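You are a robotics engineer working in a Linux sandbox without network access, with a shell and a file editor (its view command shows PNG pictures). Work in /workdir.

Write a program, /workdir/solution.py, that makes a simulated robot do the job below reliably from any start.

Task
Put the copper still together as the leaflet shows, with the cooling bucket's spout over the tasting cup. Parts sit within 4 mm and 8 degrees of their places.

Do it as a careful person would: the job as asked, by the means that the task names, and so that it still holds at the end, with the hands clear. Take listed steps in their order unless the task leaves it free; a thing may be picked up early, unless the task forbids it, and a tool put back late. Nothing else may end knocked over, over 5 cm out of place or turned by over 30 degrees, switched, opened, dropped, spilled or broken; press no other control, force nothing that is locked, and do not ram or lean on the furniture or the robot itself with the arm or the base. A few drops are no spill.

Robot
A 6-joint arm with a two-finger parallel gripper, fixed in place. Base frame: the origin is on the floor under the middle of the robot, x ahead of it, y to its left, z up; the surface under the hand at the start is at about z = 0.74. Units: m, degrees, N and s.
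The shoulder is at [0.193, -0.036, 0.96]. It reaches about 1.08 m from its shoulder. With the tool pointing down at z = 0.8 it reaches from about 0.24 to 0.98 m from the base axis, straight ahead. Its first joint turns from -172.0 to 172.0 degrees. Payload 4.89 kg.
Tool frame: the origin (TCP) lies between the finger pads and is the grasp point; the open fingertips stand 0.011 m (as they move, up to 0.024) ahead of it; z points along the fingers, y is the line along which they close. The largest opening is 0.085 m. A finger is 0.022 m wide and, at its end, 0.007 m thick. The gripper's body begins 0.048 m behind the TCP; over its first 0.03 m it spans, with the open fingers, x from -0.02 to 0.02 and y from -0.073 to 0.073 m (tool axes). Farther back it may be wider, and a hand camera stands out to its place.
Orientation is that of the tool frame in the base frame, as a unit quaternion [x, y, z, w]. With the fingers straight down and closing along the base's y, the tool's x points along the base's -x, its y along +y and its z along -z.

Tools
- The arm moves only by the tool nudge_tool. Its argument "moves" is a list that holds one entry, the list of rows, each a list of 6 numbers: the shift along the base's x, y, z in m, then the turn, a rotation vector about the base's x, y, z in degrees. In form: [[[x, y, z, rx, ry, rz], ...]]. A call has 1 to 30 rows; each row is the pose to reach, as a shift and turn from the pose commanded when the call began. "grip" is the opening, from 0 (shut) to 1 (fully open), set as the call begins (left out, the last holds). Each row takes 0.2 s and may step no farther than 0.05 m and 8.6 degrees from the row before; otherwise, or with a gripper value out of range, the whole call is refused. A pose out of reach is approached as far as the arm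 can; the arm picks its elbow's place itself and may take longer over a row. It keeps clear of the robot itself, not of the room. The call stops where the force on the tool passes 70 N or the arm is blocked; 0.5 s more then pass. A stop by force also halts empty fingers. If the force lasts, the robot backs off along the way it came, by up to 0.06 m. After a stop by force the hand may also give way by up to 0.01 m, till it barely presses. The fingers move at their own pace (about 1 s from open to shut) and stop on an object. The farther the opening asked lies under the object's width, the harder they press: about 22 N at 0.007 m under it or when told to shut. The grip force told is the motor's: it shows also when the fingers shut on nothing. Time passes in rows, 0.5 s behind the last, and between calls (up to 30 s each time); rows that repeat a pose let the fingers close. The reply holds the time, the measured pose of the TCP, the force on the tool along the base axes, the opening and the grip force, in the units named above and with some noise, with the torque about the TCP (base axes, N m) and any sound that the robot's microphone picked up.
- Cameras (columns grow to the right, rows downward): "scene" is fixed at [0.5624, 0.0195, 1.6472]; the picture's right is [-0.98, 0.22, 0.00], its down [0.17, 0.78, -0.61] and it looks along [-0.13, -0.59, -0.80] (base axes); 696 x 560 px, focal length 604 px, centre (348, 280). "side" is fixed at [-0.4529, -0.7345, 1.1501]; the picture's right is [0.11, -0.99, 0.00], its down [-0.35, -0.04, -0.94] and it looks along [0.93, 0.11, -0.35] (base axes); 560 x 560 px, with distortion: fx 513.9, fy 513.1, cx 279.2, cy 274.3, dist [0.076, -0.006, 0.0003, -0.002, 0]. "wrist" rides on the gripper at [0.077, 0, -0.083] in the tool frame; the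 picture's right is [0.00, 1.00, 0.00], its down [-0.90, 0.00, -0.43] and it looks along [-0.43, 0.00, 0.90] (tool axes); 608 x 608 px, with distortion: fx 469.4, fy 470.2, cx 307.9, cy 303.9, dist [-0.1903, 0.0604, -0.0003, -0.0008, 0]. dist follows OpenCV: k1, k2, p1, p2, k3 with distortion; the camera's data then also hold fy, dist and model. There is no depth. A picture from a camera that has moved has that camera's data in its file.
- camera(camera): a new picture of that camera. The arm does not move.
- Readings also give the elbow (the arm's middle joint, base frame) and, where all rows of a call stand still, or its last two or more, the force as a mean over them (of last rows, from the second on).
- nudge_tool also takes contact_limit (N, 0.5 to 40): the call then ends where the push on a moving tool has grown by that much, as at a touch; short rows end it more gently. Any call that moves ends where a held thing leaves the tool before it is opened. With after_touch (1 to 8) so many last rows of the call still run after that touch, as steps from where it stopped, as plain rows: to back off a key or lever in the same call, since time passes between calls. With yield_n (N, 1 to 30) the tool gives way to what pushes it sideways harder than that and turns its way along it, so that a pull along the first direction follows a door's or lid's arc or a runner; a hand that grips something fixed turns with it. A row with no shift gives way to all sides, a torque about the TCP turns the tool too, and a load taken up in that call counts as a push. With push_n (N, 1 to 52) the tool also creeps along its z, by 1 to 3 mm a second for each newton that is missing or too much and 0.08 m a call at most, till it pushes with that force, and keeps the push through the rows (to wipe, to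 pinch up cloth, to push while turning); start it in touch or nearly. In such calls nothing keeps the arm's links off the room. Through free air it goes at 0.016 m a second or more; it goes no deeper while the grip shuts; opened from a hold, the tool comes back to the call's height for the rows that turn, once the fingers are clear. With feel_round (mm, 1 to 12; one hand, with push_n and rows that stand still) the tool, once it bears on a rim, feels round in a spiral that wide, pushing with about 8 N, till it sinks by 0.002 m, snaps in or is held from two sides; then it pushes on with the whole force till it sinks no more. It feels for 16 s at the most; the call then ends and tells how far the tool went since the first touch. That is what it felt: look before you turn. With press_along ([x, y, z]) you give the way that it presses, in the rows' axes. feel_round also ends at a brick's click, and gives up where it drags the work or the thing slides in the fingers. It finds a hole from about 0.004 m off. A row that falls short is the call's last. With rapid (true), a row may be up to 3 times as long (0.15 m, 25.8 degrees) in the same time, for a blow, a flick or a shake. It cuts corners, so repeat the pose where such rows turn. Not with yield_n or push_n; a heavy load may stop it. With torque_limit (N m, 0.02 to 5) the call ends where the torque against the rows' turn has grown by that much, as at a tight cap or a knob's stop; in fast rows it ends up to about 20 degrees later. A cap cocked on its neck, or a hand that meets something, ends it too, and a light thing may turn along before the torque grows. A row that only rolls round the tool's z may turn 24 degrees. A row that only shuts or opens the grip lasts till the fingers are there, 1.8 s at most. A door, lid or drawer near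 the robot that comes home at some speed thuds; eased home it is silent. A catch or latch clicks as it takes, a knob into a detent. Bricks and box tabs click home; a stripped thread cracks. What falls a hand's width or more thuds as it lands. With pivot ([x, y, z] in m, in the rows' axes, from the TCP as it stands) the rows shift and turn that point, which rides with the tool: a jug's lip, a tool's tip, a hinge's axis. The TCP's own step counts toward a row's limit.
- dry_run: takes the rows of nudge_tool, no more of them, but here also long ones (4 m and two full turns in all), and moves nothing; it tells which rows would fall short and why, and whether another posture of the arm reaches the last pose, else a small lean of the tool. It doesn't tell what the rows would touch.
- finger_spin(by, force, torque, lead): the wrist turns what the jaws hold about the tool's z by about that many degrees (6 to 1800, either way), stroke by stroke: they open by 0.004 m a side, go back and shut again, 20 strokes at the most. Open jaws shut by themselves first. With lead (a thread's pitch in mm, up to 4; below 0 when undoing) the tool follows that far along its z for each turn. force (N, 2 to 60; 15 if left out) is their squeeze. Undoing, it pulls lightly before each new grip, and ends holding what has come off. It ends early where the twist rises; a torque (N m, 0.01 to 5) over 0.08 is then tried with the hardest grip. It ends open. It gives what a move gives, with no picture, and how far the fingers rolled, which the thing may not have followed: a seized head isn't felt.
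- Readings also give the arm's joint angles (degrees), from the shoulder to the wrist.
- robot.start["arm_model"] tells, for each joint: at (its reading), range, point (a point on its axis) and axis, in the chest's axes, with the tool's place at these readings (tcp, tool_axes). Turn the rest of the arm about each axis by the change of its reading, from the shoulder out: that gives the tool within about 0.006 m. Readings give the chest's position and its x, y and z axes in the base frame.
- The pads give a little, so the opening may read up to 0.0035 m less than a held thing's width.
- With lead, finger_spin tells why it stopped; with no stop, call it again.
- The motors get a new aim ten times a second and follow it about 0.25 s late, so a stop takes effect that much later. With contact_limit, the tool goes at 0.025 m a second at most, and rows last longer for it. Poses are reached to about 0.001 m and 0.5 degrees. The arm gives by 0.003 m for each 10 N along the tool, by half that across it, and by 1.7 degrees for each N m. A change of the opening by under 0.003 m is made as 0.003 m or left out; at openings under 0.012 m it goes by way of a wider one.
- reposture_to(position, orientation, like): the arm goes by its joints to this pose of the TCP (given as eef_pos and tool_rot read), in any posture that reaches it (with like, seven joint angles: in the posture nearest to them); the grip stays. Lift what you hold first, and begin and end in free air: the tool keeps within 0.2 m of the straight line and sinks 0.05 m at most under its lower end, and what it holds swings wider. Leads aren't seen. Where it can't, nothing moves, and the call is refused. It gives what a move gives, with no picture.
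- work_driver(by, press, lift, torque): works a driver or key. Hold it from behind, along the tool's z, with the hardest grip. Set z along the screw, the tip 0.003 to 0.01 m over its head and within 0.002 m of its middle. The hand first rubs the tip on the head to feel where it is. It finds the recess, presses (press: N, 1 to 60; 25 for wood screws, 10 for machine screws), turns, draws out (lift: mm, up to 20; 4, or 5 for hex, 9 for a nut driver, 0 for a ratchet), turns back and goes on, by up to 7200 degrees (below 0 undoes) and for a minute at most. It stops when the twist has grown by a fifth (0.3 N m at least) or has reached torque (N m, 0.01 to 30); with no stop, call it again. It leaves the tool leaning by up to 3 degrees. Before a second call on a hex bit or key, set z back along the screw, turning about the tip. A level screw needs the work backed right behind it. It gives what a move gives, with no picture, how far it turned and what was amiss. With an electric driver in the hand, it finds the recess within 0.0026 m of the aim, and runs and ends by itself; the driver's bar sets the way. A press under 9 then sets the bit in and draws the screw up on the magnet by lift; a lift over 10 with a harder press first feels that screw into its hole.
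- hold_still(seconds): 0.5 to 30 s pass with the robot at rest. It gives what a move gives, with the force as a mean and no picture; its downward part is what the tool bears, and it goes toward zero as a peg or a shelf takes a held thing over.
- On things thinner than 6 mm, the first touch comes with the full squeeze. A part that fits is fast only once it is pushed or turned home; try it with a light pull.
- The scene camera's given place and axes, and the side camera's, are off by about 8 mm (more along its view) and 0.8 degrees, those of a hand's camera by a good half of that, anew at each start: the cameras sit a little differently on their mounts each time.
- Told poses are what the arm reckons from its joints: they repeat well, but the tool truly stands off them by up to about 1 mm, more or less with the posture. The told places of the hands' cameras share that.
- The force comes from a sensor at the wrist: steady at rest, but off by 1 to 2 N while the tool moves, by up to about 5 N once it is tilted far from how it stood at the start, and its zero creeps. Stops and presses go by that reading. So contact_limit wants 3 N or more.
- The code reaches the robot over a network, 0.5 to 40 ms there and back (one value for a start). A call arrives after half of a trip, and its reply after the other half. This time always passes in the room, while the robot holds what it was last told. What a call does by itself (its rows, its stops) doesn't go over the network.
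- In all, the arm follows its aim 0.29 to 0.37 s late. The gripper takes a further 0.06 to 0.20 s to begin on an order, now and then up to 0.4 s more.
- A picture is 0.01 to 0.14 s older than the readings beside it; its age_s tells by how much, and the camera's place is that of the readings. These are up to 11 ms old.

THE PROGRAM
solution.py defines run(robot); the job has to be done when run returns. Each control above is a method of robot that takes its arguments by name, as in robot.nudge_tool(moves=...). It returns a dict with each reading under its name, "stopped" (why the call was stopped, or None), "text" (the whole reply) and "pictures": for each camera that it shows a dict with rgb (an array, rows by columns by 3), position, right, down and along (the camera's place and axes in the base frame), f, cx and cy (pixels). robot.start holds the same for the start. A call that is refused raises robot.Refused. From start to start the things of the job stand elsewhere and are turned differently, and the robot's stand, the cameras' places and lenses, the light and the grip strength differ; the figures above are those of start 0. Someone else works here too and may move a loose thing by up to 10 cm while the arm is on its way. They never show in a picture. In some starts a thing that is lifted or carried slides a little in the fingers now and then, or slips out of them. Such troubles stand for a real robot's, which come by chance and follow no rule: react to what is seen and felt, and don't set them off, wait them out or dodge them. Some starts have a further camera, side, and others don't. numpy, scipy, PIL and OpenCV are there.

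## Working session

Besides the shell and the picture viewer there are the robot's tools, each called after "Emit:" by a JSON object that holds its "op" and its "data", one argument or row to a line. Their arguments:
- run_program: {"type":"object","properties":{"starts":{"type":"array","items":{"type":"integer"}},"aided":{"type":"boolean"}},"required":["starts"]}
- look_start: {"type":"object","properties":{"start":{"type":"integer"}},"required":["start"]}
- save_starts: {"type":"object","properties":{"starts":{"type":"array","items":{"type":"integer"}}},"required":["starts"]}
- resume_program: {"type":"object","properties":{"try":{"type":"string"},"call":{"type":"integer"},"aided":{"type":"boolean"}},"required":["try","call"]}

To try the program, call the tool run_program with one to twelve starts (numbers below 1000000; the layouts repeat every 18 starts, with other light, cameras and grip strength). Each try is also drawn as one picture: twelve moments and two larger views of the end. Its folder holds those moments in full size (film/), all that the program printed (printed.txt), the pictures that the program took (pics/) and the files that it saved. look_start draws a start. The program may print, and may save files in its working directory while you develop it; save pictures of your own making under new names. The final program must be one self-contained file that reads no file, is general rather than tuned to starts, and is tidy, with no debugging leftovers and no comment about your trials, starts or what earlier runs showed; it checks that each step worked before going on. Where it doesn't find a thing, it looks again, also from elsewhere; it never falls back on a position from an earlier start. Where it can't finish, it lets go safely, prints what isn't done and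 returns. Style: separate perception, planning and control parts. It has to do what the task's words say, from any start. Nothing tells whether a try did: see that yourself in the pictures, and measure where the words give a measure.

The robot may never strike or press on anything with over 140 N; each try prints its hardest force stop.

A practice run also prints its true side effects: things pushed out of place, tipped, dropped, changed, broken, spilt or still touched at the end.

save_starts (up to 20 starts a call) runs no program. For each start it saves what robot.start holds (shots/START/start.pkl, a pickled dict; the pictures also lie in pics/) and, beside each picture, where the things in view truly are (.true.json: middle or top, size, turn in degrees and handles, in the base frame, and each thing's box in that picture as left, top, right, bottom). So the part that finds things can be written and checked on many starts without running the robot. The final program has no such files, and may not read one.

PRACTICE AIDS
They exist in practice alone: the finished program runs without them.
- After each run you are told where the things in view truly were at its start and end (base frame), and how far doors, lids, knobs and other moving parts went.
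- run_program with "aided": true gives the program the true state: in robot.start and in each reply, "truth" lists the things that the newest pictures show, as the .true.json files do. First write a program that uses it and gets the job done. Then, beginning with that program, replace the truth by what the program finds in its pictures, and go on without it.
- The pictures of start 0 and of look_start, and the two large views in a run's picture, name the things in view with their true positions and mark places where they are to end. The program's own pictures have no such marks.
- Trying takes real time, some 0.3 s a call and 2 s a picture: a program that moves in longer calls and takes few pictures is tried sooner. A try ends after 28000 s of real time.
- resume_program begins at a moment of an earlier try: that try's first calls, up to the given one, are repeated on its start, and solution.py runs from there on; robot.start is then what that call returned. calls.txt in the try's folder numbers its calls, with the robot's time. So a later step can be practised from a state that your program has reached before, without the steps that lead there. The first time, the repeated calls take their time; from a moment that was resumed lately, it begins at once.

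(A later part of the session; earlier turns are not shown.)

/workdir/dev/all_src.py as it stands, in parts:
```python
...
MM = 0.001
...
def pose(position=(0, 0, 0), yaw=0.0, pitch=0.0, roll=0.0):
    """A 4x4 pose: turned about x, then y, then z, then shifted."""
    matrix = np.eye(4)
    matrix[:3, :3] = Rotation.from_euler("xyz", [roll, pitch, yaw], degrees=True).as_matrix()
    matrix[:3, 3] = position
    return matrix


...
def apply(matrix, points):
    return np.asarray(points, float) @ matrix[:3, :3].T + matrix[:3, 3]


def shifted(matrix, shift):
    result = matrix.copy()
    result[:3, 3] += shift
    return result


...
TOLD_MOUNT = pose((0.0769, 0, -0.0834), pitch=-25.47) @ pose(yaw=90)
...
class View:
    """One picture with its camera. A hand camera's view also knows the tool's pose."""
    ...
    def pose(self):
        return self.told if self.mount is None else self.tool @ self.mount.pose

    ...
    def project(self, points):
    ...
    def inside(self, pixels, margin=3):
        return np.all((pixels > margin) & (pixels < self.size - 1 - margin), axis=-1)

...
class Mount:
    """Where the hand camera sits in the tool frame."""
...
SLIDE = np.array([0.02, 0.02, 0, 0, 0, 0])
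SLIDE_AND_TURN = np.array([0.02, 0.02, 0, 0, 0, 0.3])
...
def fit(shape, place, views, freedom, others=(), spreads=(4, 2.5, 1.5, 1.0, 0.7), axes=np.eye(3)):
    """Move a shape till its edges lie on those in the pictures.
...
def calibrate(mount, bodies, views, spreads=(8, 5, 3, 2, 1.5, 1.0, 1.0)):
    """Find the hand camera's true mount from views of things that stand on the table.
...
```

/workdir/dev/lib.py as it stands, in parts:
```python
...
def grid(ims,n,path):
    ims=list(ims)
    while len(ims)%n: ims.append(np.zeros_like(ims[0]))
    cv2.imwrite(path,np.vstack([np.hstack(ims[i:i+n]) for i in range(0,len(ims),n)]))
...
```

Emit:
{"op": "run_program", "data": {
  "starts": [24,25,26,27,28,29,30,31,32,33,34,35],
  "aided": true
}}

```text
start 24: the program ran to its end; ended at 77 s after 48 calls; force stops 0; side effects: none; picture: runs/007_start24/film.png
truly, at the start (base frame, m): still base middle [0.6, -0.386, 0.79], turned -37.0 degrees; spirit burner middle [0.696, -0.229, 0.754], turned 48.0 degrees; wick holder middle [0.406, -0.917, 0.754], turned 127.0 degrees; tasting cup middle [0.354, -0.444, 0.76], turned 34.0 degrees; iron trivet middle [0.813, -0.324, 0.775], turned -163.0 degrees; copper boiler middle [0.952, -0.515, 0.79], turned 144.0 degrees; copper dome middle [0.872, -0.111, 0.778], turned 27.0 degrees; cooling bucket middle [0.503, -0.534, 0.782], turned 95.0 degrees; copper coil middle [0.342, -0.71, 0.792], turned -111.0 degrees; swan neck pipe middle [0.565, -0.643, 0.792], turned -141.0 degrees; thermometer middle [0.265, -0.742, 0.755], turned 148.0 degrees
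truly, at the end (base frame, m): still base middle [0.6, -0.386, 0.79], turned -37.0 degrees; spirit burner middle [0.696, -0.229, 0.754], turned 48.0 degrees; wick holder middle [0.406, -0.917, 0.754], turned 127.0 degrees; tasting cup middle [0.354, -0.444, 0.76], turned 34.0 degrees; iron trivet middle [0.813, -0.324, 0.775], turned -163.0 degrees; copper boiler middle [0.952, -0.515, 0.79], turned 144.0 degrees; copper dome middle [0.872, -0.111, 0.778], turned 27.0 degrees; cooling bucket middle [0.503, -0.534, 0.782], turned 95.0 degrees; copper coil middle [0.342, -0.71, 0.792], turned -111.0 degrees; swan neck pipe middle [0.565, -0.643, 0.792], turned -141.0 degrees; thermometer middle [0.265, -0.742, 0.755], turned 148.0 degrees; pipe stand middle [0.529, -0.672, 0.769], turned -141.0 degrees

start 25: the program ran to its end; ended at 89 s after 57 calls; force stops 0; side effects: none; picture: runs/007_start25/film.png
truly, at the start (base frame, m): still base middle [0.463, -0.282, 0.79], turned -167.0 degrees; spirit burner middle [0.866, -0.196, 0.754], turned 133.0 degrees; wick holder middle [0.294, -0.816, 0.754], turned -115.0 degrees; tasting cup middle [0.315, -0.601, 0.76], turned 152.0 degrees; iron trivet middle [0.684, -0.162, 0.775], turned -134.0 degrees; copper boiler middle [0.77, -0.447, 0.79], turned -16.0 degrees; copper dome middle [0.647, 0.02, 0.778], turned 67.0 degrees; cooling bucket middle [0.398, -0.531, 0.782], turned -100.0 degrees; copper coil middle [0.23, -0.526, 0.792], turned -115.0 degrees; swan neck pipe middle [0.501, -0.596, 0.792], turned -140.0 degrees; thermometer middle [0.299, -0.497, 0.755], turned 135.0 degrees
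truly, at the end (base frame, m): still base middle [0.463, -0.282, 0.79], turned -167.0 degrees; spirit burner middle [0.866, -0.196, 0.754], turned 133.0 degrees; wick holder middle [0.294, -0.816, 0.754], turned -115.0 degrees; tasting cup middle [0.315, -0.601, 0.76], turned 152.0 degrees; iron trivet middle [0.684, -0.162, 0.775], turned -134.0 degrees; copper boiler middle [0.77, -0.447, 0.79], turned -16.0 degrees; copper dome middle [0.647, 0.02, 0.778], turned 67.0 degrees; cooling bucket middle [0.398, -0.531, 0.782], turned -100.0 degrees; copper coil middle [0.23, -0.526, 0.792], turned -115.0 degrees; swan neck pipe middle [0.501, -0.596, 0.792], turned -140.0 degrees; thermometer middle [0.299, -0.497, 0.755], turned 135.0 degrees; pipe stand middle [0.466, -0.625, 0.769], turned -140.0 degrees

start 26: the program ran to its end; ended at 68 s after 43 calls; force stops 0; side effects: none; picture: runs/007_start26/film.png
truly, at the start (base frame, m): still base middle [0.786, -0.03, 0.79], turned -5.0 degrees; spirit burner middle [0.916, 0.399, 0.754], turned -60.0 degrees; wick holder middle [0.739, -0.27, 0.754], turned -32.0 degrees; tasting cup middle [0.758, -0.352, 0.76], turned -71.0 degrees; iron trivet middle [0.69, 0.223, 0.775], turned -155.0 degrees; copper boiler middle [0.986, 0.223, 0.79], turned 136.0 degrees; copper dome middle [0.834, 0.372, 0.778], turned 11.0 degrees; cooling bucket middle [0.879, -0.539, 0.782], turned -28.0 degrees; copper coil middle [0.835, -0.302, 0.792], turned -6.0 degrees; swan neck pipe middle [0.931, -0.257, 0.792], turned -94.0 degrees; thermometer middle [0.771, -0.462, 0.755], turned 30.0 degrees
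truly, at the end (base frame, m): still base middle [0.786, -0.03, 0.79], turned -5.0 degrees; spirit burner middle [0.916, 0.399, 0.754], turned -60.0 degrees; wick holder middle [0.739, -0.27, 0.754], turned -32.0 degrees; tasting cup middle [0.758, -0.352, 0.76], turned -71.0 degrees; iron trivet middle [0.69, 0.223, 0.775], turned -155.0 degrees; copper boiler middle [0.986, 0.223, 0.79], turned 136.0 degrees; copper dome middle [0.834, 0.372, 0.778], turned 11.0 degrees; cooling bucket middle [0.879, -0.539, 0.782], turned -28.0 degrees; copper coil middle [0.835, -0.302, 0.792], turned -6.0 degrees; swan neck pipe middle [0.931, -0.257, 0.792], turned -94.0 degrees; thermometer middle [0.771, -0.462, 0.755], turned 30.0 degrees; pipe stand middle [0.928, -0.302, 0.769], turned -94.0 degrees

start 27: the program ran to its end; ended at 84 s after 53 calls; force stops 0; side effects: none; picture: runs/007_start27/film.png
truly, at the start (base frame, m): still base middle [0.602, 0.245, 0.79], turned -155.0 degrees; spirit burner middle [0.757, 0.602, 0.754], turned 4.0 degrees; wick holder middle [0.733, -0.191, 0.766], turned 79.0 degrees; tasting cup middle [0.615, 0.011, 0.76], turned 80.0 degrees; iron trivet middle [0.54, 0.478, 0.775], turned -36.0 degrees; copper boiler middle [0.876, 0.361, 0.79], turned 73.0 degrees; copper dome middle [0.714, 0.468, 0.778], turned 143.0 degrees; cooling bucket middle [0.511, 0.001, 0.782], turned -68.0 degrees; copper coil middle [0.552, -0.213, 0.792], turned 98.0 degrees; swan neck pipe middle [0.729, -0.056, 0.792], turned -100.0 degrees; thermometer middle [0.808, 0.127, 0.755], turned 78.0 degrees; pipe stand middle [0.722, -0.101, 0.769], turned -100.0 degrees
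truly, at the end (base frame, m): still base middle [0.602, 0.245, 0.79], turned -155.0 degrees; spirit burner middle [0.757, 0.602, 0.754], turned 4.0 degrees; wick holder middle [0.733, -0.191, 0.766], turned 79.0 degrees; tasting cup middle [0.615, 0.011, 0.76], turned 80.0 degrees; iron trivet middle [0.54, 0.478, 0.775], turned -36.0 degrees; copper boiler middle [0.876, 0.361, 0.79], turned 73.0 degrees; copper dome middle [0.714, 0.468, 0.778], turned 143.0 degrees; cooling bucket middle [0.511, 0.001, 0.782], turned -68.0 degrees; copper coil middle [0.552, -0.213, 0.792], turned 98.0 degrees; swan neck pipe middle [0.729, -0.056, 0.792], turned -100.0 degrees; thermometer middle [0.808, 0.127, 0.755], turned 78.0 degrees; pipe stand middle [0.722, -0.101, 0.769], turned -100.0 degrees
truly, parts that move: sixth cream game bead slides from 0 (shut) to 228 (open) mm: 0 at the start, 0 to 0 on the way, 0 at the end

start 28: the program ran to its end; ended at 84 s after 55 calls; force stops 0; side effects: none; picture: runs/007_start28/film.png
truly, at the start (base frame, m): still base middle [0.563, -0.246, 0.79], turned -50.0 degrees; spirit burner middle [0.736, -0.15, 0.754], turned 39.0 degrees; wick holder middle [0.396, -0.792, 0.754], turned 113.0 degrees; tasting cup middle [0.234, -0.693, 0.76], turned 75.0 degrees; iron trivet middle [0.713, -0.422, 0.775], turned 43.0 degrees; copper boiler middle [0.963, -0.129, 0.79], turned -136.0 degrees; copper dome middle [0.826, -0.186, 0.778], turned 159.0 degrees; cooling bucket middle [0.46, -0.457, 0.782], turned -125.0 degrees; copper coil middle [0.243, -0.46, 0.792], turned 69.0 degrees; swan neck pipe middle [0.485, -0.592, 0.792], turned -135.0 degrees; thermometer middle [0.401, -0.506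, 0.755], turned -153.0 degrees
truly, at the end (base frame, m): still base middle [0.563, -0.246, 0.79], turned -50.0 degrees; spirit burner middle [0.736, -0.15, 0.754], turned 39.0 degrees; wick holder middle [0.396, -0.792, 0.754], turned 113.0 degrees; tasting cup middle [0.234, -0.693, 0.76], turned 75.0 degrees; iron trivet middle [0.713, -0.422, 0.775], turned 43.0 degrees; copper boiler middle [0.963, -0.129, 0.79], turned -136.0 degrees; copper dome middle [0.826, -0.186, 0.778], turned 159.0 degrees; cooling bucket middle [0.46, -0.457, 0.782], turned -125.0 degrees; copper coil middle [0.243, -0.46, 0.792], turned 69.0 degrees; swan neck pipe middle [0.485, -0.592, 0.792], turned -135.0 degrees; thermometer middle [0.401, -0.506, 0.755], turned -153.0 degrees; pipe stand middle [0.452, -0.624, 0.769], turned -135.0 degrees

start 29: the program ran to its end; ended at 79 s after 51 calls; force stops 0; side effects: none; picture: runs/007_start29/film.png
truly, at the start (base frame, m): still base middle [0.56, -0.128, 0.79], turned -1.0 degrees; spirit burner middle [0.568, 0.006, 0.754], turned -9.0 degrees; wick holder middle [0.732, -0.527, 0.754], turned -57.0 degrees; tasting cup middle [0.758, -0.262, 0.76], turned 59.0 degrees; iron trivet middle [0.695, 0.067, 0.775], turned -17.0 degrees; copper boiler middle [0.78, -0.085, 0.79], turned -100.0 degrees; copper dome middle [0.931, 0.008, 0.778], turned -67.0 degrees; cooling bucket middle [0.536, -0.579, 0.782], turned -49.0 degrees; copper coil middle [0.578, -0.305, 0.792], turned -163.0 degrees; swan neck pipe middle [0.785, -0.427, 0.792], turned -90.0 degrees; thermometer middle [0.699, -0.458, 0.755], turned 81.0 degrees
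truly, at the end (base frame, m): still base middle [0.56, -0.128, 0.79], turned -1.0 degrees; spirit burner middle [0.568, 0.006, 0.754], turned -9.0 degrees; wick holder middle [0.732, -0.527, 0.754], turned -57.0 degrees; tasting cup middle [0.758, -0.262, 0.76], turned 59.0 degrees; iron trivet middle [0.695, 0.067, 0.775], turned -17.0 degrees; copper boiler middle [0.78, -0.085, 0.79], turned -100.0 degrees; copper dome middle [0.931, 0.008, 0.778], turned -67.0 degrees; cooling bucket middle [0.536, -0.579, 0.782], turned -49.0 degrees; copper coil middle [0.578, -0.305, 0.792], turned -163.0 degrees; swan neck pipe middle [0.785, -0.427, 0.792], turned -90.0 degrees; thermometer middle [0.699, -0.458, 0.755], turned 81.0 degrees

start 30: the program ran to its end; ended at 86 s after 53 calls; force stops 0; side effects: none; picture: runs/007_start30/film.png
truly, at the start (base frame, m): still base middle [0.546, -0.297, 0.79], turned -38.0 degrees; spirit burner middle [0.928, -0.222, 0.754], turned -48.0 degrees; wick holder middle [0.702, -0.51, 0.754], turned -52.0 degrees; tasting cup middle [0.443, -0.394, 0.76], turned -34.0 degrees; iron trivet middle [0.718, -0.16, 0.775], turned -129.0 degrees; copper boiler middle [0.882, -0.386, 0.79], turned -37.0 degrees; copper dome middle [1.055, -0.105, 0.778], turned 123.0 degrees; cooling bucket middle [0.368, -0.614, 0.782], turned 142.0 degrees; copper coil middle [0.359, -0.759, 0.792], turned -143.0 degrees; swan neck pipe middle [0.562, -0.611, 0.792], turned -137.0 degrees; thermometer middle [0.537, -0.697, 0.755], turned -37.0 degrees; pipe stand middle [0.529, -0.642, 0.769], turned -137.0 degrees
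truly, at the end (base frame, m): still base middle [0.546, -0.297, 0.79], turned -38.0 degrees; spirit burner middle [0.928, -0.222, 0.754], turned -48.0 degrees; wick holder middle [0.702, -0.51, 0.754], turned -52.0 degrees; tasting cup middle [0.443, -0.394, 0.76], turned -34.0 degrees; iron trivet middle [0.718, -0.16, 0.775], turned -129.0 degrees; copper boiler middle [0.882, -0.386, 0.79], turned -37.0 degrees; copper dome middle [1.055, -0.105, 0.778], turned 123.0 degrees; cooling bucket middle [0.368, -0.614, 0.782], turned 142.0 degrees; copper coil middle [0.359, -0.759, 0.792], turned -143.0 degrees; swan neck pipe middle [0.562, -0.611, 0.792], turned -137.0 degrees; thermometer middle [0.537, -0.697, 0.755], turned -37.0 degrees; pipe stand middle [0.529, -0.642, 0.769], turned -137.0 degrees

start 31: the program ran to its end; ended at 79 s after 49 calls; force stops 0; side effects: none; picture: runs/007_start31/film.png
truly, at the start (base frame, m): still base middle [0.512, -0.289, 0.79], turned 139.0 degrees; spirit burner middle [0.717, -0.1, 0.754], turned -157.0 degrees; wick holder middle [0.467, -0.442, 0.754], turned 63.0 degrees; tasting cup middle [0.404, -0.421, 0.76], turned -163.0 degrees; iron trivet middle [0.735, -0.251, 0.775], turned 81.0 degrees; copper boiler middle [0.96, -0.381, 0.79], turned -61.0 degrees; copper dome middle [0.629, -0.171, 0.778], turned 132.0 degrees; cooling bucket middle [0.303, -0.31, 0.782], turned -156.0 degrees; copper coil middle [0.607, -0.507, 0.792], turned -28.0 degrees; swan neck pipe middle [0.482, -0.594, 0.792], turned -131.0 degrees; thermometer middle [0.471, -0.714, 0.755], turned 140.0 degrees
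truly, at the end (base frame, m): still base middle [0.512, -0.289, 0.79], turned 139.0 degrees; spirit burner middle [0.717, -0.1, 0.754], turned -157.0 degrees; wick holder middle [0.467, -0.442, 0.754], turned 63.0 degrees; tasting cup middle [0.404, -0.421, 0.76], turned -163.0 degrees; iron trivet middle [0.735, -0.251, 0.775], turned 81.0 degrees; copper boiler middle [0.96, -0.381, 0.79], turned -61.0 degrees; copper dome middle [0.629, -0.171, 0.778], turned 132.0 degrees; cooling bucket middle [0.303, -0.31, 0.782], turned -156.0 degrees; copper coil middle [0.607, -0.507, 0.792], turned -28.0 degrees; swan neck pipe middle [0.482, -0.594, 0.792], turned -131.0 degrees; thermometer middle [0.471, -0.714, 0.755], turned 140.0 degrees; pipe stand middle [0.452, -0.629, 0.769], turned -131.0 degrees

start 32: the program ran to its end; ended at 85 s after 53 calls; force stops 0; side effects: none; picture: runs/007_start32/film.png
truly, at the start (base frame, m): still base middle [0.53, -0.357, 0.79], turned 147.0 degrees; spirit burner middle [0.733, -0.027, 0.754], turned 130.0 degrees; wick holder middle [0.318, -0.639, 0.754], turned 57.0 degrees; tasting cup middle [0.426, -0.469, 0.76], turned -98.0 degrees; iron trivet middle [0.587, -0.152, 0.775], turned -144.0 degrees; copper boiler middle [0.803, -0.305, 0.79], turned 151.0 degrees; copper dome middle [0.978, -0.235, 0.778], turned 103.0 degrees; cooling bucket middle [0.73, -0.482, 0.782], turned 117.0 degrees; copper coil middle [0.387, -0.577, 0.792], turned 29.0 degrees; swan neck pipe middle [0.465, -0.644, 0.792], turned -131.0 degrees; thermometer middle [0.356, -0.45, 0.755], turned 19.0 degrees
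truly, at the end (base frame, m): still base middle [0.53, -0.357, 0.79], turned 147.0 degrees; spirit burner middle [0.733, -0.027, 0.754], turned 130.0 degrees; wick holder middle [0.318, -0.639, 0.754], turned 57.0 degrees; tasting cup middle [0.426, -0.469, 0.76], turned -98.0 degrees; iron trivet middle [0.587, -0.152, 0.775], turned -144.0 degrees; copper boiler middle [0.803, -0.305, 0.79], turned 151.0 degrees; copper dome middle [0.978, -0.235, 0.778], turned 103.0 degrees; cooling bucket middle [0.73, -0.482, 0.782], turned 117.0 degrees; copper coil middle [0.387, -0.577, 0.792], turned 29.0 degrees; swan neck pipe middle [0.465, -0.644, 0.792], turned -131.0 degrees; thermometer middle [0.356, -0.45, 0.755], turned 19.0 degrees; pipe stand middle [0.435, -0.679, 0.769], turned -131.0 degrees; leaflet middle [0.584, -0.747, 0.873], turned -134.0 degrees

start 33: the program ran to its end; ended at 80 s after 53 calls; force stops 0; side effects: none; picture: runs/007_start33/film.png
truly, at the start (base frame, m): still base middle [0.521, -0.473, 0.79], turned 137.0 degrees; spirit burner middle [0.634, -0.045, 0.754], turned -57.0 degrees; wick holder middle [0.567, -0.689, 0.754], turned -22.0 degrees; tasting cup middle [0.271, -0.766, 0.76], turned 134.0 degrees; iron trivet middle [0.613, -0.247, 0.775], turned 6.0 degrees; copper boiler middle [0.72, -0.399, 0.79], turned 138.0 degrees; copper dome middle [0.857, -0.31, 0.778], turned 108.0 degrees; cooling bucket middle [0.357, -0.579, 0.782], turned -12.0 degrees; copper coil middle [0.181, -0.534, 0.792], turned -89.0 degrees; swan neck pipe middle [0.463, -0.768, 0.792], turned -139.0 degrees; thermometer middle [0.354, -0.739, 0.755], turned 138.0 degrees
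truly, at the end (base frame, m): still base middle [0.521, -0.473, 0.79], turned 137.0 degrees; spirit burner middle [0.634, -0.045, 0.754], turned -57.0 degrees; wick holder middle [0.567, -0.689, 0.754], turned -22.0 degrees; tasting cup middle [0.271, -0.766, 0.76], turned 134.0 degrees; iron trivet middle [0.613, -0.247, 0.775], turned 6.0 degrees; copper boiler middle [0.72, -0.399, 0.79], turned 138.0 degrees; copper dome middle [0.857, -0.31, 0.778], turned 108.0 degrees; cooling bucket middle [0.357, -0.579, 0.782], turned -12.0 degrees; copper coil middle [0.181, -0.534, 0.792], turned -89.0 degrees; swan neck pipe middle [0.463, -0.768, 0.792], turned -139.0 degrees; thermometer middle [0.354, -0.739, 0.755], turned 138.0 degrees; pipe stand middle [0.428, -0.798, 0.769], turned -139.0 degrees; leaflet middle [0.595, -0.857, 0.873], turned -135.0 degrees

start 34: the program ran to its end; ended at 81 s after 51 calls; force stops 0; side effects: none; picture: runs/007_start34/film.png
truly, at the start (base frame, m): still base middle [0.549, -0.386, 0.79], turned -36.0 degrees; spirit burner middle [0.904, -0.076, 0.754], turned -179.0 degrees; wick holder middle [0.365, -0.851, 0.754], turned 25.0 degrees; tasting cup middle [0.245, -0.811, 0.76], turned 120.0 degrees; iron trivet middle [0.725, -0.161, 0.775], turned 143.0 degrees; copper boiler middle [0.909, -0.297, 0.79], turned -70.0 degrees; copper dome middle [0.999, -0.153, 0.778], turned -158.0 degrees; cooling bucket middle [0.449, -0.611, 0.782], turned 154.0 degrees; copper coil middle [0.338, -0.461, 0.792], turned 70.0 degrees; swan neck pipe middle [0.505, -0.684, 0.792], turned -137.0 degrees; thermometer middle [0.614, -0.581, 0.755], turned -79.0 degrees; pipe stand middle [0.472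, -0.715, 0.769], turned -137.0 degrees
truly, at the end (base frame, m): still base middle [0.549, -0.386, 0.79], turned -36.0 degrees; spirit burner middle [0.904, -0.076, 0.754], turned -179.0 degrees; wick holder middle [0.365, -0.851, 0.754], turned 25.0 degrees; tasting cup middle [0.245, -0.811, 0.76], turned 120.0 degrees; iron trivet middle [0.725, -0.161, 0.775], turned 143.0 degrees; copper boiler middle [0.909, -0.297, 0.79], turned -70.0 degrees; copper dome middle [0.999, -0.153, 0.778], turned -158.0 degrees; cooling bucket middle [0.449, -0.611, 0.782], turned 154.0 degrees; copper coil middle [0.338, -0.461, 0.792], turned 70.0 degrees; swan neck pipe middle [0.505, -0.684, 0.792], turned -137.0 degrees; thermometer middle [0.614, -0.581, 0.755], turned -79.0 degrees; pipe stand middle [0.472, -0.715, 0.769], turned -137.0 degrees

start 35: the program ran to its end; ended at 79 s after 51 calls; force stops 0; side effects: none; picture: runs/007_start35/film.png
truly, at the start (base frame, m): still base middle [0.31, -0.399, 0.79], turned 138.0 degrees; spirit burner middle [0.403, -0.672, 0.754], turned -121.0 degrees; wick holder middle [0.383, -0.762, 0.754], turned -6.0 degrees; tasting cup middle [0.009, -0.67, 0.76], turned 149.0 degrees; iron trivet middle [0.538, -0.385, 0.775], turned 130.0 degrees; copper boiler middle [0.631, -0.548, 0.79], turned -31.0 degrees; copper dome middle [0.782, -0.518, 0.778], turned 87.0 degrees; cooling bucket middle [0.145, -0.637, 0.782], turned -108.0 degrees; copper coil middle [0.272, -0.583, 0.792], turned 77.0 degrees; swan neck pipe middle [0.289, -0.804, 0.792], turned -129.0 degrees; thermometer middle [0.063, -0.868, 0.755], turned -85.0 degrees
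truly, at the end (base frame, m): still base middle [0.31, -0.399, 0.79], turned 138.0 degrees; spirit burner middle [0.403, -0.672, 0.754], turned -121.0 degrees; wick holder middle [0.383, -0.762, 0.754], turned -6.0 degrees; tasting cup middle [0.009, -0.67, 0.76], turned 149.0 degrees; iron trivet middle [0.538, -0.385, 0.775], turned 130.0 degrees; copper boiler middle [0.631, -0.548, 0.79], turned -31.0 degrees; copper dome middle [0.782, -0.518, 0.778], turned 87.0 degrees; cooling bucket middle [0.145, -0.637, 0.782], turned -108.0 degrees; copper coil middle [0.272, -0.583, 0.792], turned 77.0 degrees; swan neck pipe middle [0.289, -0.804, 0.792], turned -129.0 degrees; thermometer middle [0.063, -0.868, 0.755], turned -85.0 degrees
```

```bash
cd /workdir
mkdir -p data; for d in runs/006_start* runs/007_start*; do k=${d##*start}; mv $d/shots.pkl data/s$k.pkl; done; du -sh data runs; df -h . | tail -1; cat dev/lib.py; ls runs/006_start18
```

```text
425M	data
434M	runs
/dev/vda        252G  2.4G   79G   3% /
import glob,pickle,json,sys,time
_src=''.join(open(f).read() for f in sorted(glob.glob('/workdir/src/*.py')))
exec(compile(_src,'/workdir/dev/all_src.py','exec'));open('/workdir/dev/all_src.py','w').write(_src)
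def overlay(view,bodies,centre=None,half=None,out=500,draw=True,others=(),flip=True):
    if centre is None:
        px=view.project(apply(bodies[0][1],bodies[0][0].cloud));lo,hi=px.min(0),px.max(0);centre=(lo+hi)/2
        half=half or min(320,(hi-lo).max()/2*1.12+4)
    s=out/(2*half);M=np.array([[s,0,out/2-s*centre[0]],[0,s,out/2-s*centre[1]]])
    if flip: M=np.array([[-s,0,out/2+s*centre[0]],[0,-s,out/2+s*centre[1]]])
    im=cv2.warpAffine((255*(view.rgb[:,:,::-1]/255.)**0.75).astype(np.uint8),M,(out,out),flags=cv2.INTER_CUBIC)
    for sh,pl in bodies if draw else []:
        c=Contour(view,sh,pl,[b for b in [*bodies,*others] if b[0] is not sh])
        if len(c):
            for p in c.lines(pl)[1]@M[:,:2].T+M[:,2]: cv2.circle(im,tuple((p*16).round().astype(int)),12,(0,255,0),-1,cv2.LINE_AA,4)
    return im
def grid(ims,n,path):
    ims=list(ims)
    while len(ims)%n: ims.append(np.zeros_like(ims[0]))
    cv2.imwrite(path,np.vstack([np.hstack(ims[i:i+n]) for i in range(0,len(ims),n)]))
def ortho(view,place,lo,hi,z=None,scale=4,step=10):
    """plane z (mm) of the part frame, or the xz plane when z is None"""
    a=np.arange(lo[0],hi[0],1/scale);b=np.arange(hi[1],lo[1],-1/scale);A,B=np.meshgrid(a,b)
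    P=np.stack([A,B,A*0+z],-1) if z is not None else np.stack([A,A*0,B],-1)
    im=cv2.remap((255*(view.rgb[:,:,::-1]/255.)**0.7).astype(np.uint8),view.project(apply(place,P*MM)).astype(np.float32),None,cv2.INTER_CUBIC);o=im.copy()
    for x in range(int(np.ceil(lo[0]/step))*step,int(hi[0]),step):
        u=int(round((x-lo[0])*scale));cv2.line(o,(u,0),(u,len(b)),(255,255,0),1);cv2.putText(im,str(x),(u+1,10),0,0.35,(255,255,255));cv2.putText(o,str(x),(u+1,10),0,0.35,(255,255,255))
    for y in range(int(np.ceil(lo[1]/step))*step,int(hi[1]),step):
        v=int(round((hi[1]-y)*scale));cv2.line(o,(0,v),(len(a),v),(255,255,0),1);cv2.putText(im,str(y),(0,v-2),0,0.35,(255,255,255));cv2.putText(o,str(y),(0,v-2),0,0.35,(255,255,255))
    return cv2.addWeighted(im,0.75,o,0.25,0)
def truth_pose(t):
    off={'cooling bucket':(0,0.016,0),'iron trivet':(0,0,0),'swan neck pipe':(0,0,0)}.get(t['name'],(0,0,0))
    return pose((*t['centre'][:2],t['foot_top_z'][0]),t['yaw'])@pose(off)
calls.txt
film
film.png
pics
printed.txt
solution.py
```

```bash
cd /workdir; rm -rf runs/006_*/pics runs/007_*/pics; cat > dev/v1.py <<'E'
exec(open('/workdir/dev/lib.py').read())
k=int(sys.argv[1])
start,shots=pickle.load(open(f'/workdir/data/s{k}.pkl','rb'))
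ims=[cv2.resize(p['rgb'][::-1,::-1,::-1],(380,380),interpolation=cv2.INTER_AREA) for t,p,_ in shots]
grid(ims,5,'/tmp/a.png')
print(len(shots),[t[0][0] for t in shots],list(start['pictures']))
E
python dev/v1.py 27
```

```text
20 ['s', 's', 's', 's', 's', 's', 's', 's', 's', 's', 's', 's', 's', 's', 'c', 'c', 'c', 'c', 'c', 'c'] ['scene', 'wrist', 'side']
```

View /tmp/a.png

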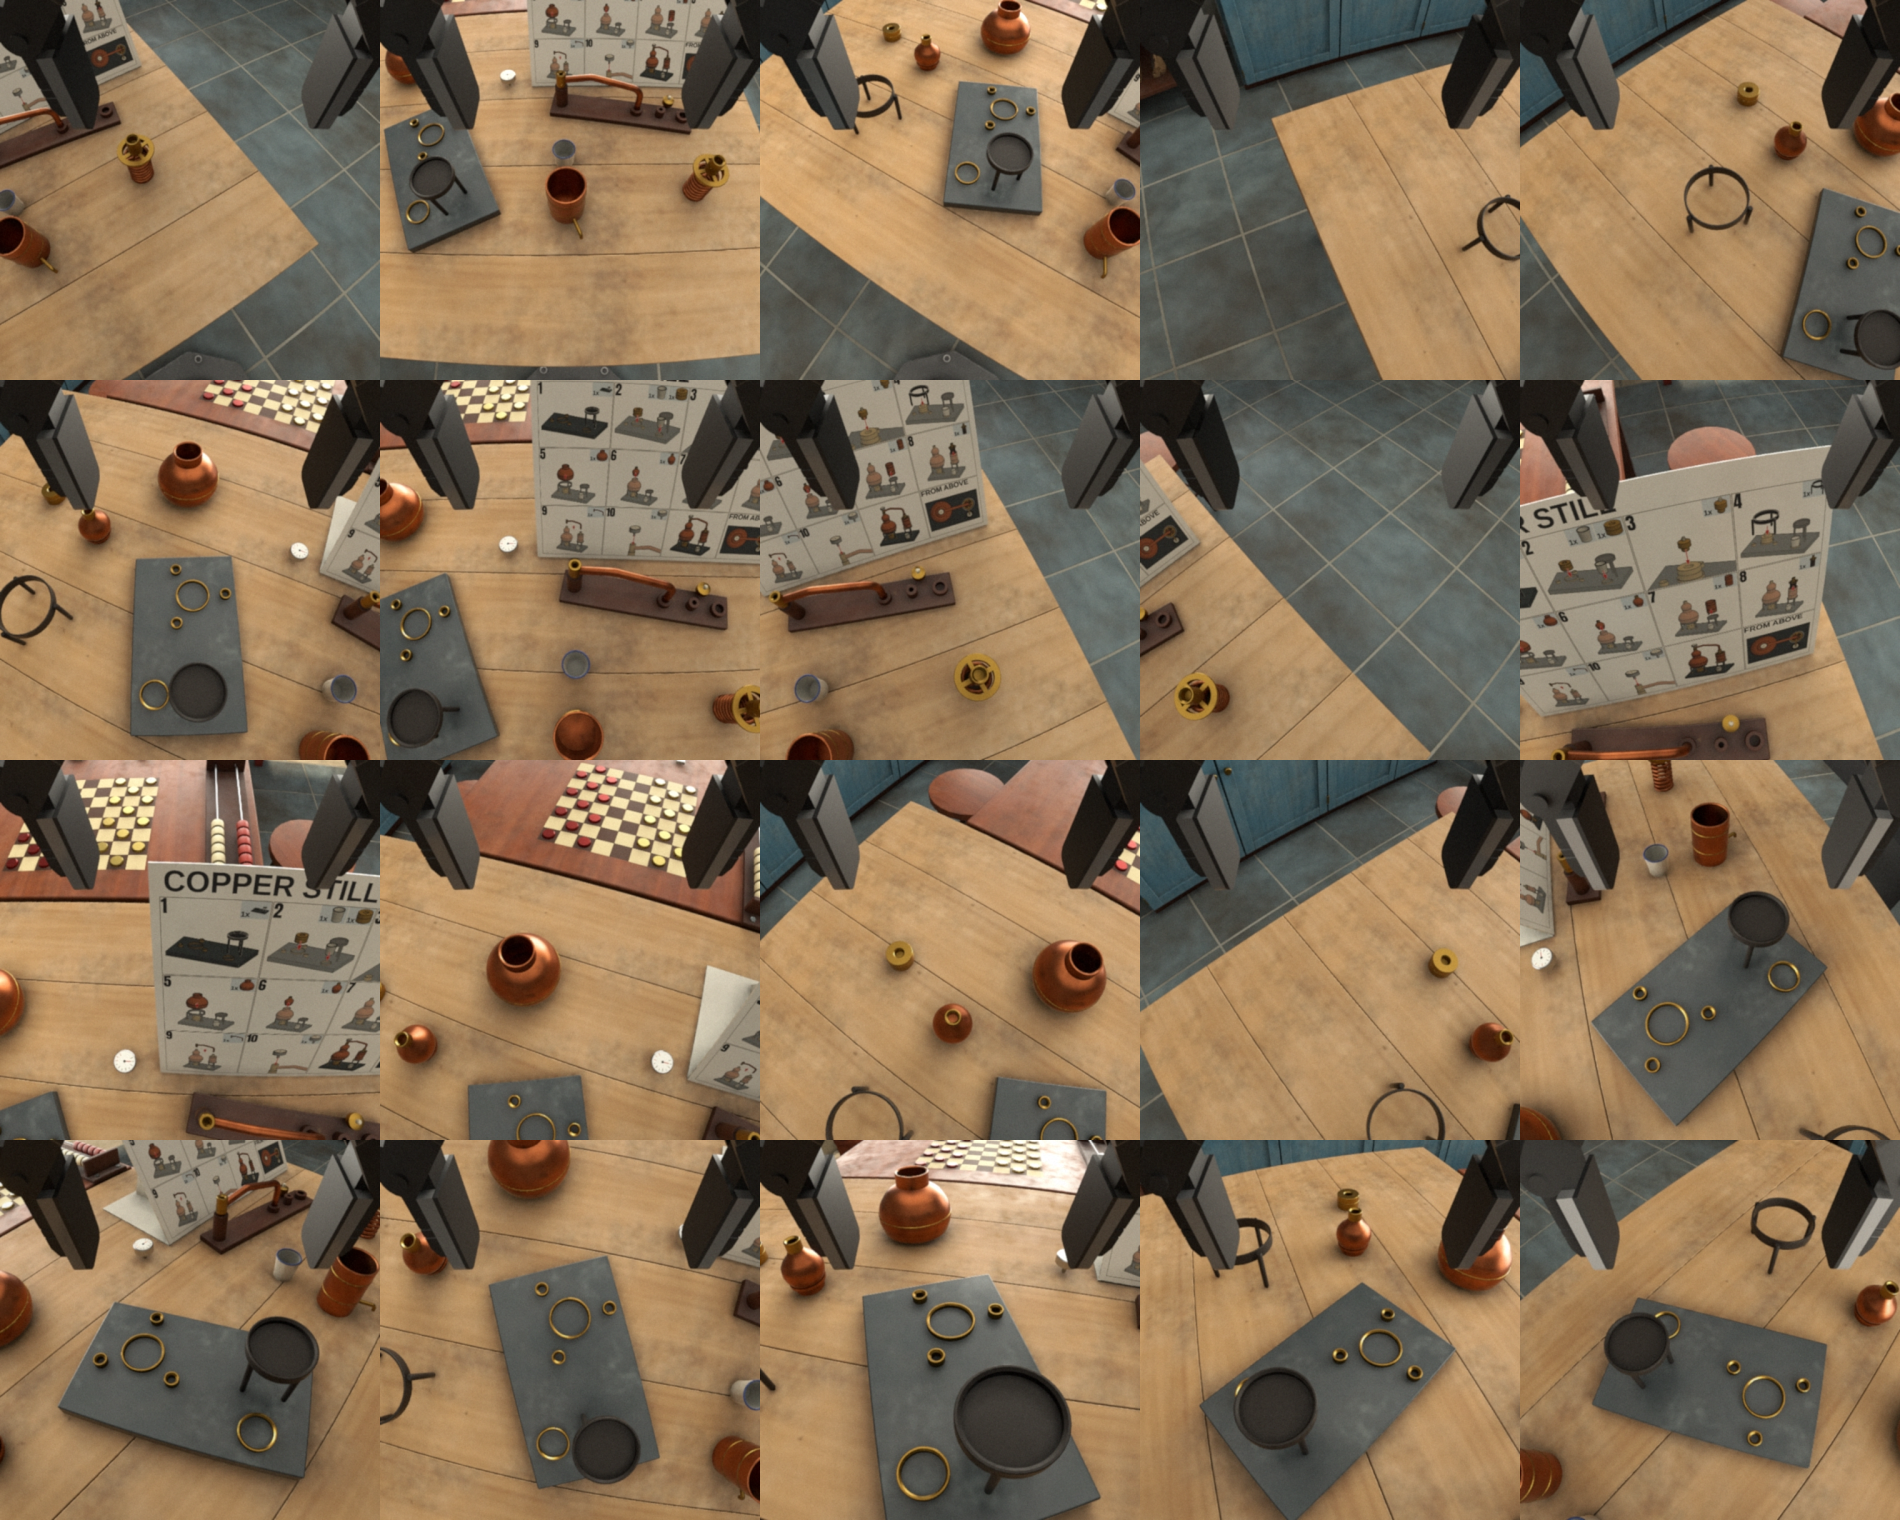

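```bash
cd /workdir; cat > dev/v2.py <<'E'
exec(open('/workdir/dev/lib.py').read())
ims=[]
for k in range(18,36):
    start,shots=pickle.load(open(f'/workdir/data/s{k}.pkl','rb'))
    best=max([s for s in shots if s[0]=='survey'],key=lambda s:len(s[2]))
    im=cv2.resize(best[1]['rgb'][::-1,::-1,::-1],(320,320),interpolation=cv2.INTER_AREA).copy();cv2.putText(im,str(k),(140,20),0,0.7,(0,255,0),2)
    ims.append(im)
grid(ims,6,'/tmp/a.png')
print(shots[0][2][0])
E
python dev/v2.py
```

```text
{'name': 'still base', 'centre': [0.31, -0.399, 0.79], 'size': [0.27, 0.16, 0.1], 'yaw': 138.0, 'tilt': 0, 'foot_top_z': [0.74, 0.84]}
```

View /tmp/a.png

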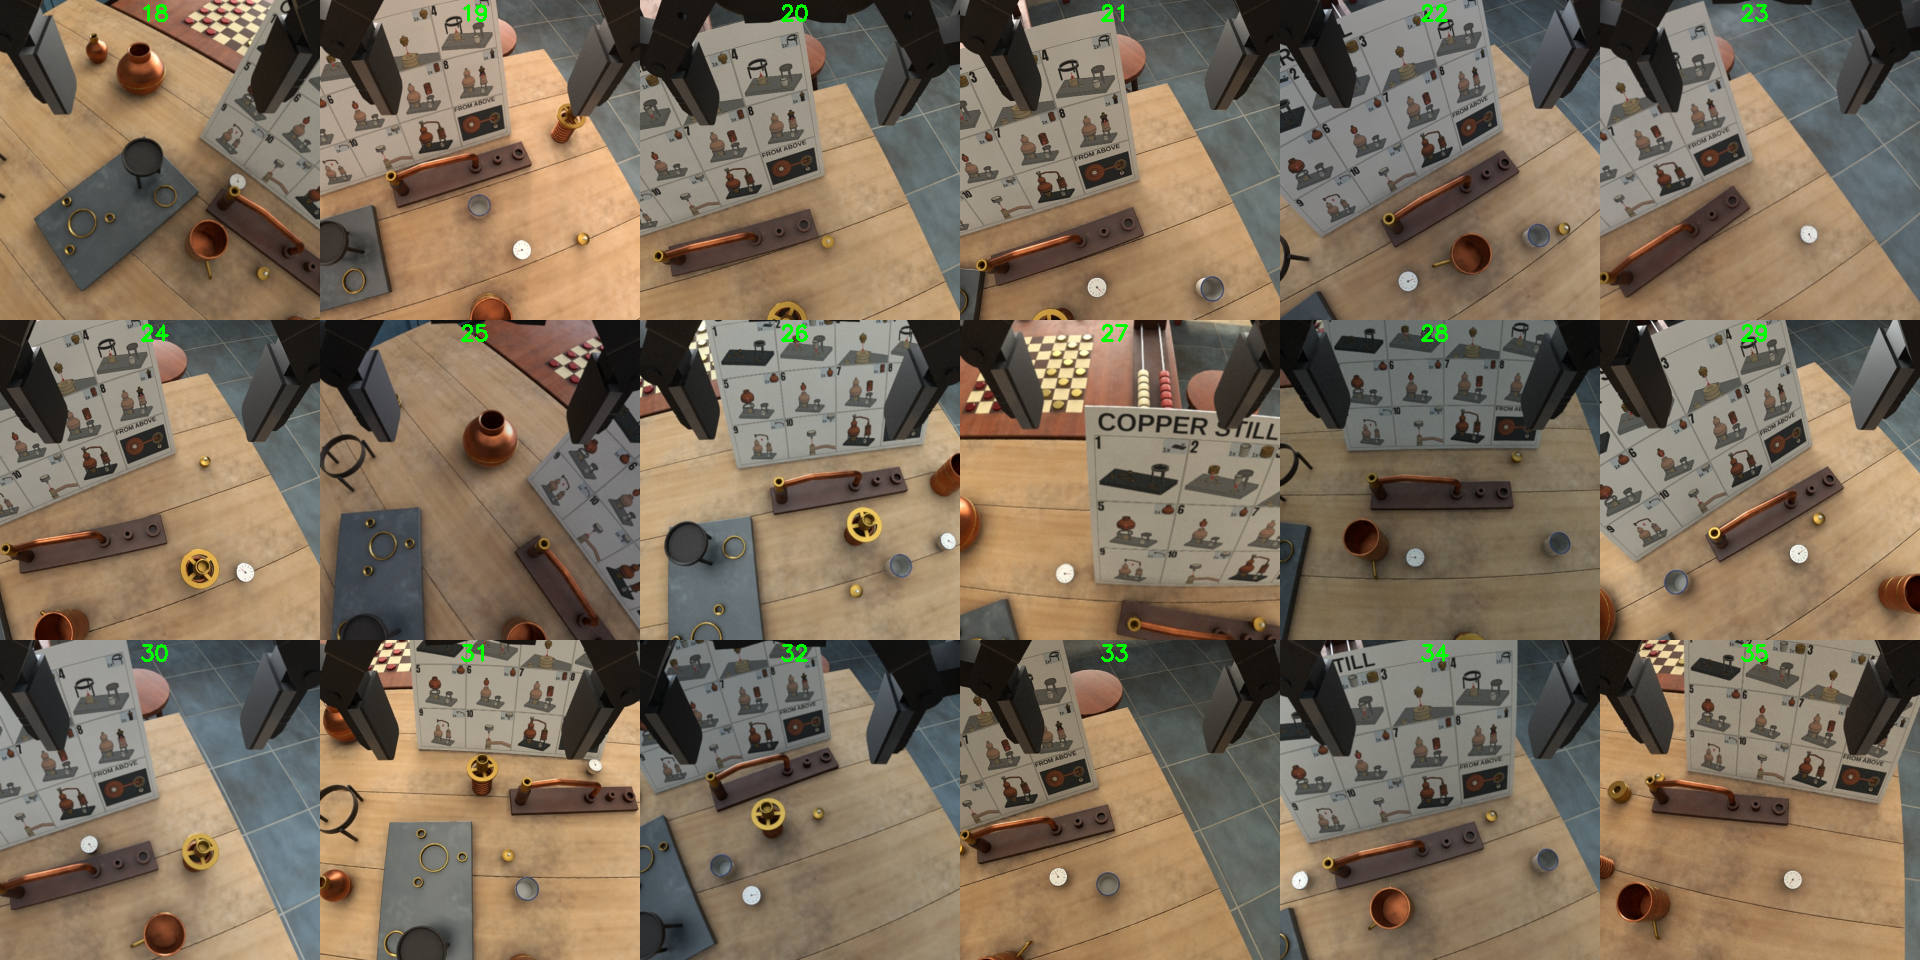

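```bash
cd /workdir; cat >> dev/lib.py <<'E'
NAMES={'still base':'base','spirit burner':'burner','wick holder':'wick','tasting cup':'cup','iron trivet':'trivet','copper boiler':'boiler','copper dome':'dome','cooling bucket':'bucket','copper coil':'coil','swan neck pipe':'pipe','thermometer':'thermometer','pipe stand':'stand','leaflet':'leaflet'}
def truth_pose(t):
    n=NAMES[t['name']]
    off={'bucket':(0,0.016,0),'trivet':(0,-0.0034,0),'pipe':(-0.072,0,0),'stand':(-0.1176,0,0)}.get(n,(0,0,0))
    return pose((*t['centre'][:2],t['foot_top_z'][0]),t['yaw'])@pose(off)
def load(k):
    start,shots=pickle.load(open(f'/workdir/data/s{k}.pkl','rb'))
    T={}
    for t in start['truth']+[t for s in shots for t in s[2]]:
        if t['name'] in NAMES: T[NAMES[t['name']]]=t
    return start,shots,T
E
cat > dev/p1.py <<'E'
exec(open('/workdir/dev/lib.py').read())
SH={n:globals()[n+'_shape']() for n in NAMES.values() if n!='leaflet'}
for k in map(int,sys.argv[1:]):
    t0=time.time()
    start,shots,T=load(k)
    m=Mount();V=[View(s[1],m,0.085) for s in shots]
    P={n:truth_pose(t) for n,t in T.items() if n!='leaflet'}
    if 'stand' not in P: P['stand']=shifted(P['pipe'],(0,0,-0.012))
    b,=calibrate(m,[(SH['base'],P['base'])],V,spreads=(12,8,5,3,2,1.5,1,1))
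    out=f"{k} t={time.time()-t0:.0f} mount {np.round((m.pose-TOLD_MOUNT)[:3,3]/MM,1)} base {np.round((b-P['base'])[:2,3]/MM,1)} "
    Q={'base':b}
    for n in P:
        if n=='base': continue
        vs=[v for v in V if v.inside(v.project(apply(P[n],SH[n].middle)))]
        Q[n]=fit(SH[n],P[n],vs,SLIDE_AND_TURN if n in('trivet','bucket','coil','pipe','stand') else SLIDE,[(SH[o],P[o]) for o in P if o!=n and np.linalg.norm((P[o]-P[n])[:3,3])<0.3],spreads=(3,1.5,1))
        out+=f"{n[:4]} {np.linalg.norm((Q[n]-P[n])[:2,3])/MM:.1f} "
    print(out,f"t={time.time()-t0:.0f}",T.get('leaflet',{}).get('size'),flush=True)
    pickle.dump((m.pose,Q),open(f'/workdir/data/fit{k}.pkl','wb'))
E
export OMP_NUM_THREADS=1 OPENBLAS_NUM_THREADS=1; (python dev/p1.py 18 19 20 21 22 23 24 25 26 > /tmp/o1 2>&1 &  python dev/p1.py 27 28 29 30 31 32 33 34 35 > /tmp/o2 2>&1; wait); cat /tmp/o1 /tmp/o2
```

```text
18 t=6 mount [-1.3  2.6  5.5] base [-1.  -1.3] burn 0.8 wick 1.8 cup 1.3 triv 0.7 boil 1.0 dome 1.2 buck 1.2 coil 0.6 pipe 1.5 ther 1.1 stan 1.8  t=8 [0.42, 0.193, 0.265]
19 t=4 mount [ 0.5  4.5 -1.6] base [1.2 0. ] burn 1.6 wick 1.6 cup 0.6 triv 1.8 boil 1.3 dome 1.3 buck 0.6 coil 1.0 pipe 1.3 ther 1.6 stan 0.7  t=5 [0.42, 0.193, 0.265]
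20 t=5 mount [  0.5  -0.5 -11.5] base [1.7 0. ] burn 2.3 wick 1.6 cup 2.0 triv 2.0 boil 1.3 dome 1.7 buck 2.0 coil 1.9 pipe 1.8 ther 2.4 stan 2.5  t=6 [0.42, 0.193, 0.265]
21 t=4 mount [ 4.   3.1 -2. ] base [-0.7  0.6] burn 0.6 wick 0.5 cup 0.6 triv 0.6 boil 1.3 dome 0.7 buck 1.1 coil 0.8 pipe 0.6 ther 1.0 stan 1.1  t=6 [0.42, 0.193, 0.265]
22 t=4 mount [0.8 2.3 5.6] base [0.6 0.2] burn 0.8 wick 0.5 cup 1.0 triv 0.9 boil 0.6 dome 1.2 buck 0.8 coil 0.4 pipe 0.6 ther 0.6 stan 1.5  t=7 [0.42, 0.193, 0.265]
23 t=4 mount [  9.5   2.1 -11.7] base [-0.7  1.3] burn 1.5 wick 1.3 cup 1.1 triv 1.9 boil 2.0 dome 1.4 buck 1.1 coil 1.1 pipe 1.0 ther 1.1 stan 0.7  t=7 [0.42, 0.193, 0.265]
24 t=4 mount [-5.1 -2.5  3.1] base [ 0.8 -0.2] burn 1.3 wick 0.3 cup 0.2 triv 1.0 boil 0.7 dome 1.6 buck 0.7 coil 0.6 pipe 0.6 ther 0.7 stan 0.9  t=6 [0.42, 0.193, 0.265]
25 t=4 mount [-2.7  2.2 -2.6] base [ 0.3 -0.3] burn 1.2 wick 1.3 cup 1.1 triv 1.3 boil 1.1 dome 1.6 buck 1.1 coil 1.0 pipe 1.1 ther 1.0 stan 1.6  t=6 [0.42, 0.193, 0.265]
26 t=4 mount [ 0.2  1.1 -3.5] base [-0.7 -0.4] burn 0.7 wick 0.8 cup 1.4 triv 0.1 boil 0.7 dome 0.4 buck 1.4 coil 0.9 pipe 0.8 ther 1.1 stan 1.5  t=5 [0.42, 0.193, 0.265]
27 t=5 mount [2.4 4.3 4.2] base [ 0.2 -0.7] burn 1.0 wick 1.7 cup 1.0 triv 0.2 boil 1.3 dome 0.7 buck 0.9 coil 1.7 pipe 1.1 ther 1.5 stan 1.3  t=7 [0.42, 0.193, 0.265]
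28 t=4 mount [ 1.4 -1.8  3.5] base [-1.3  0.5] burn 1.0 wick 0.6 cup 1.1 triv 0.5 boil 0.8 dome 0.6 buck 0.2 coil 0.8 pipe 1.0 ther 0.4 stan 1.2  t=6 [0.42, 0.193, 0.265]
29 t=4 mount [-2.9  1.6  6.9] base [0.  0.5] burn 0.8 wick 1.3 cup 1.6 triv 1.0 boil 1.2 dome 1.0 buck 1.1 coil 1.6 pipe 1.3 ther 1.1 stan 0.7  t=6 [0.42, 0.193, 0.265]
30 t=5 mount [ 1.3 -1.6  3.4] base [-0.8 -0.3] burn 0.7 wick 0.3 cup 0.1 triv 0.9 boil 0.7 dome 0.6 buck 0.6 coil 0.6 pipe 0.4 ther 0.4 stan 0.7  t=7 [0.42, 0.193, 0.265]
31 t=4 mount [ 0.2  0.9 -4.5] base [-0.5  0.6] burn 0.7 wick 0.4 cup 0.8 triv 0.5 boil 0.9 dome 0.2 buck 1.0 coil 0.4 pipe 0.8 ther 0.1 stan 0.8  t=7 [0.42, 0.193, 0.265]
32 t=5 mount [-1.2 -8.  -3.4] base [ 0.3 -0. ] burn 0.6 wick 0.6 cup 0.7 triv 0.3 boil 0.1 dome 0.7 buck 0.3 coil 0.8 pipe 1.2 ther 0.9 stan 0.8  t=7 [0.42, 0.193, 0.265]
33 t=4 mount [ 5.9  3.  -4.4] base [ 0.4 -0.6] burn 1.2 wick 1.1 cup 0.5 triv 1.0 boil 0.9 dome 0.6 buck 0.8 coil 0.5 pipe 0.5 ther 1.5 stan 1.0  t=6 [0.42, 0.193, 0.265]
34 t=5 mount [-3.2  2.   2.2] base [ 0.4 -0.3] burn 0.7 wick 0.8 cup 0.8 triv 0.4 boil 0.2 dome 0.1 buck 0.7 coil 0.5 pipe 0.3 ther 0.7 stan 0.2  t=7 [0.42, 0.193, 0.265]
35 t=4 mount [-0.2  0.3  1.8] base [-1.2 -0.2] burn 0.7 wick 0.8 cup 1.8 triv 0.3 boil 0.8 dome 0.8 buck 1.2 coil 0.8 pipe 0.4 ther 1.6 stan 0.6  t=6 [0.42, 0.193, 0.265]
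```

```bash
cd /workdir; cat > dev/v3.py <<'E'
exec(open('/workdir/dev/lib.py').read())
ims=[]
for k in (27,25,30):
    start,shots,T=load(k);m=Mount();m.pose,Q=pickle.load(open(f'/workdir/data/fit{k}.pkl','rb'))
    L=truth_pose(T['leaflet'])
    V=[View(s[1],m,0.085) for s in shots]
    W=[View(start['pictures'][c]) for c in ('scene','side') if c in start['pictures']]
    corner=apply(L,[(-0.21,0,0.05),(0.21,0,0.05)])
    V=sorted(V,key=lambda v:min(np.linalg.norm(v.project(c)-[304,330]) for c in corner))[:2]+W[:1]
    for v in V:
        im=np.ascontiguousarray(v.rgb[:,:,::-1]).copy()
        for sx in(-1,1):
            for p in [(sx*.21,-.0965,0),(sx*.21,.0965,0),(sx*.21,0.0,.265),(sx*.21,0.0965,.265)]:
                cv2.circle(im,tuple(np.clip(v.project(apply(L,p)),-999,999).astype(int)),3,(0,255,0) if p[1]<0.05 else (0,0,255),-1)
        ims.append(cv2.resize(im,(608,608)))
grid(ims,3,'/tmp/a.png')
E
python dev/v3.py
```

```text
(no output)
```

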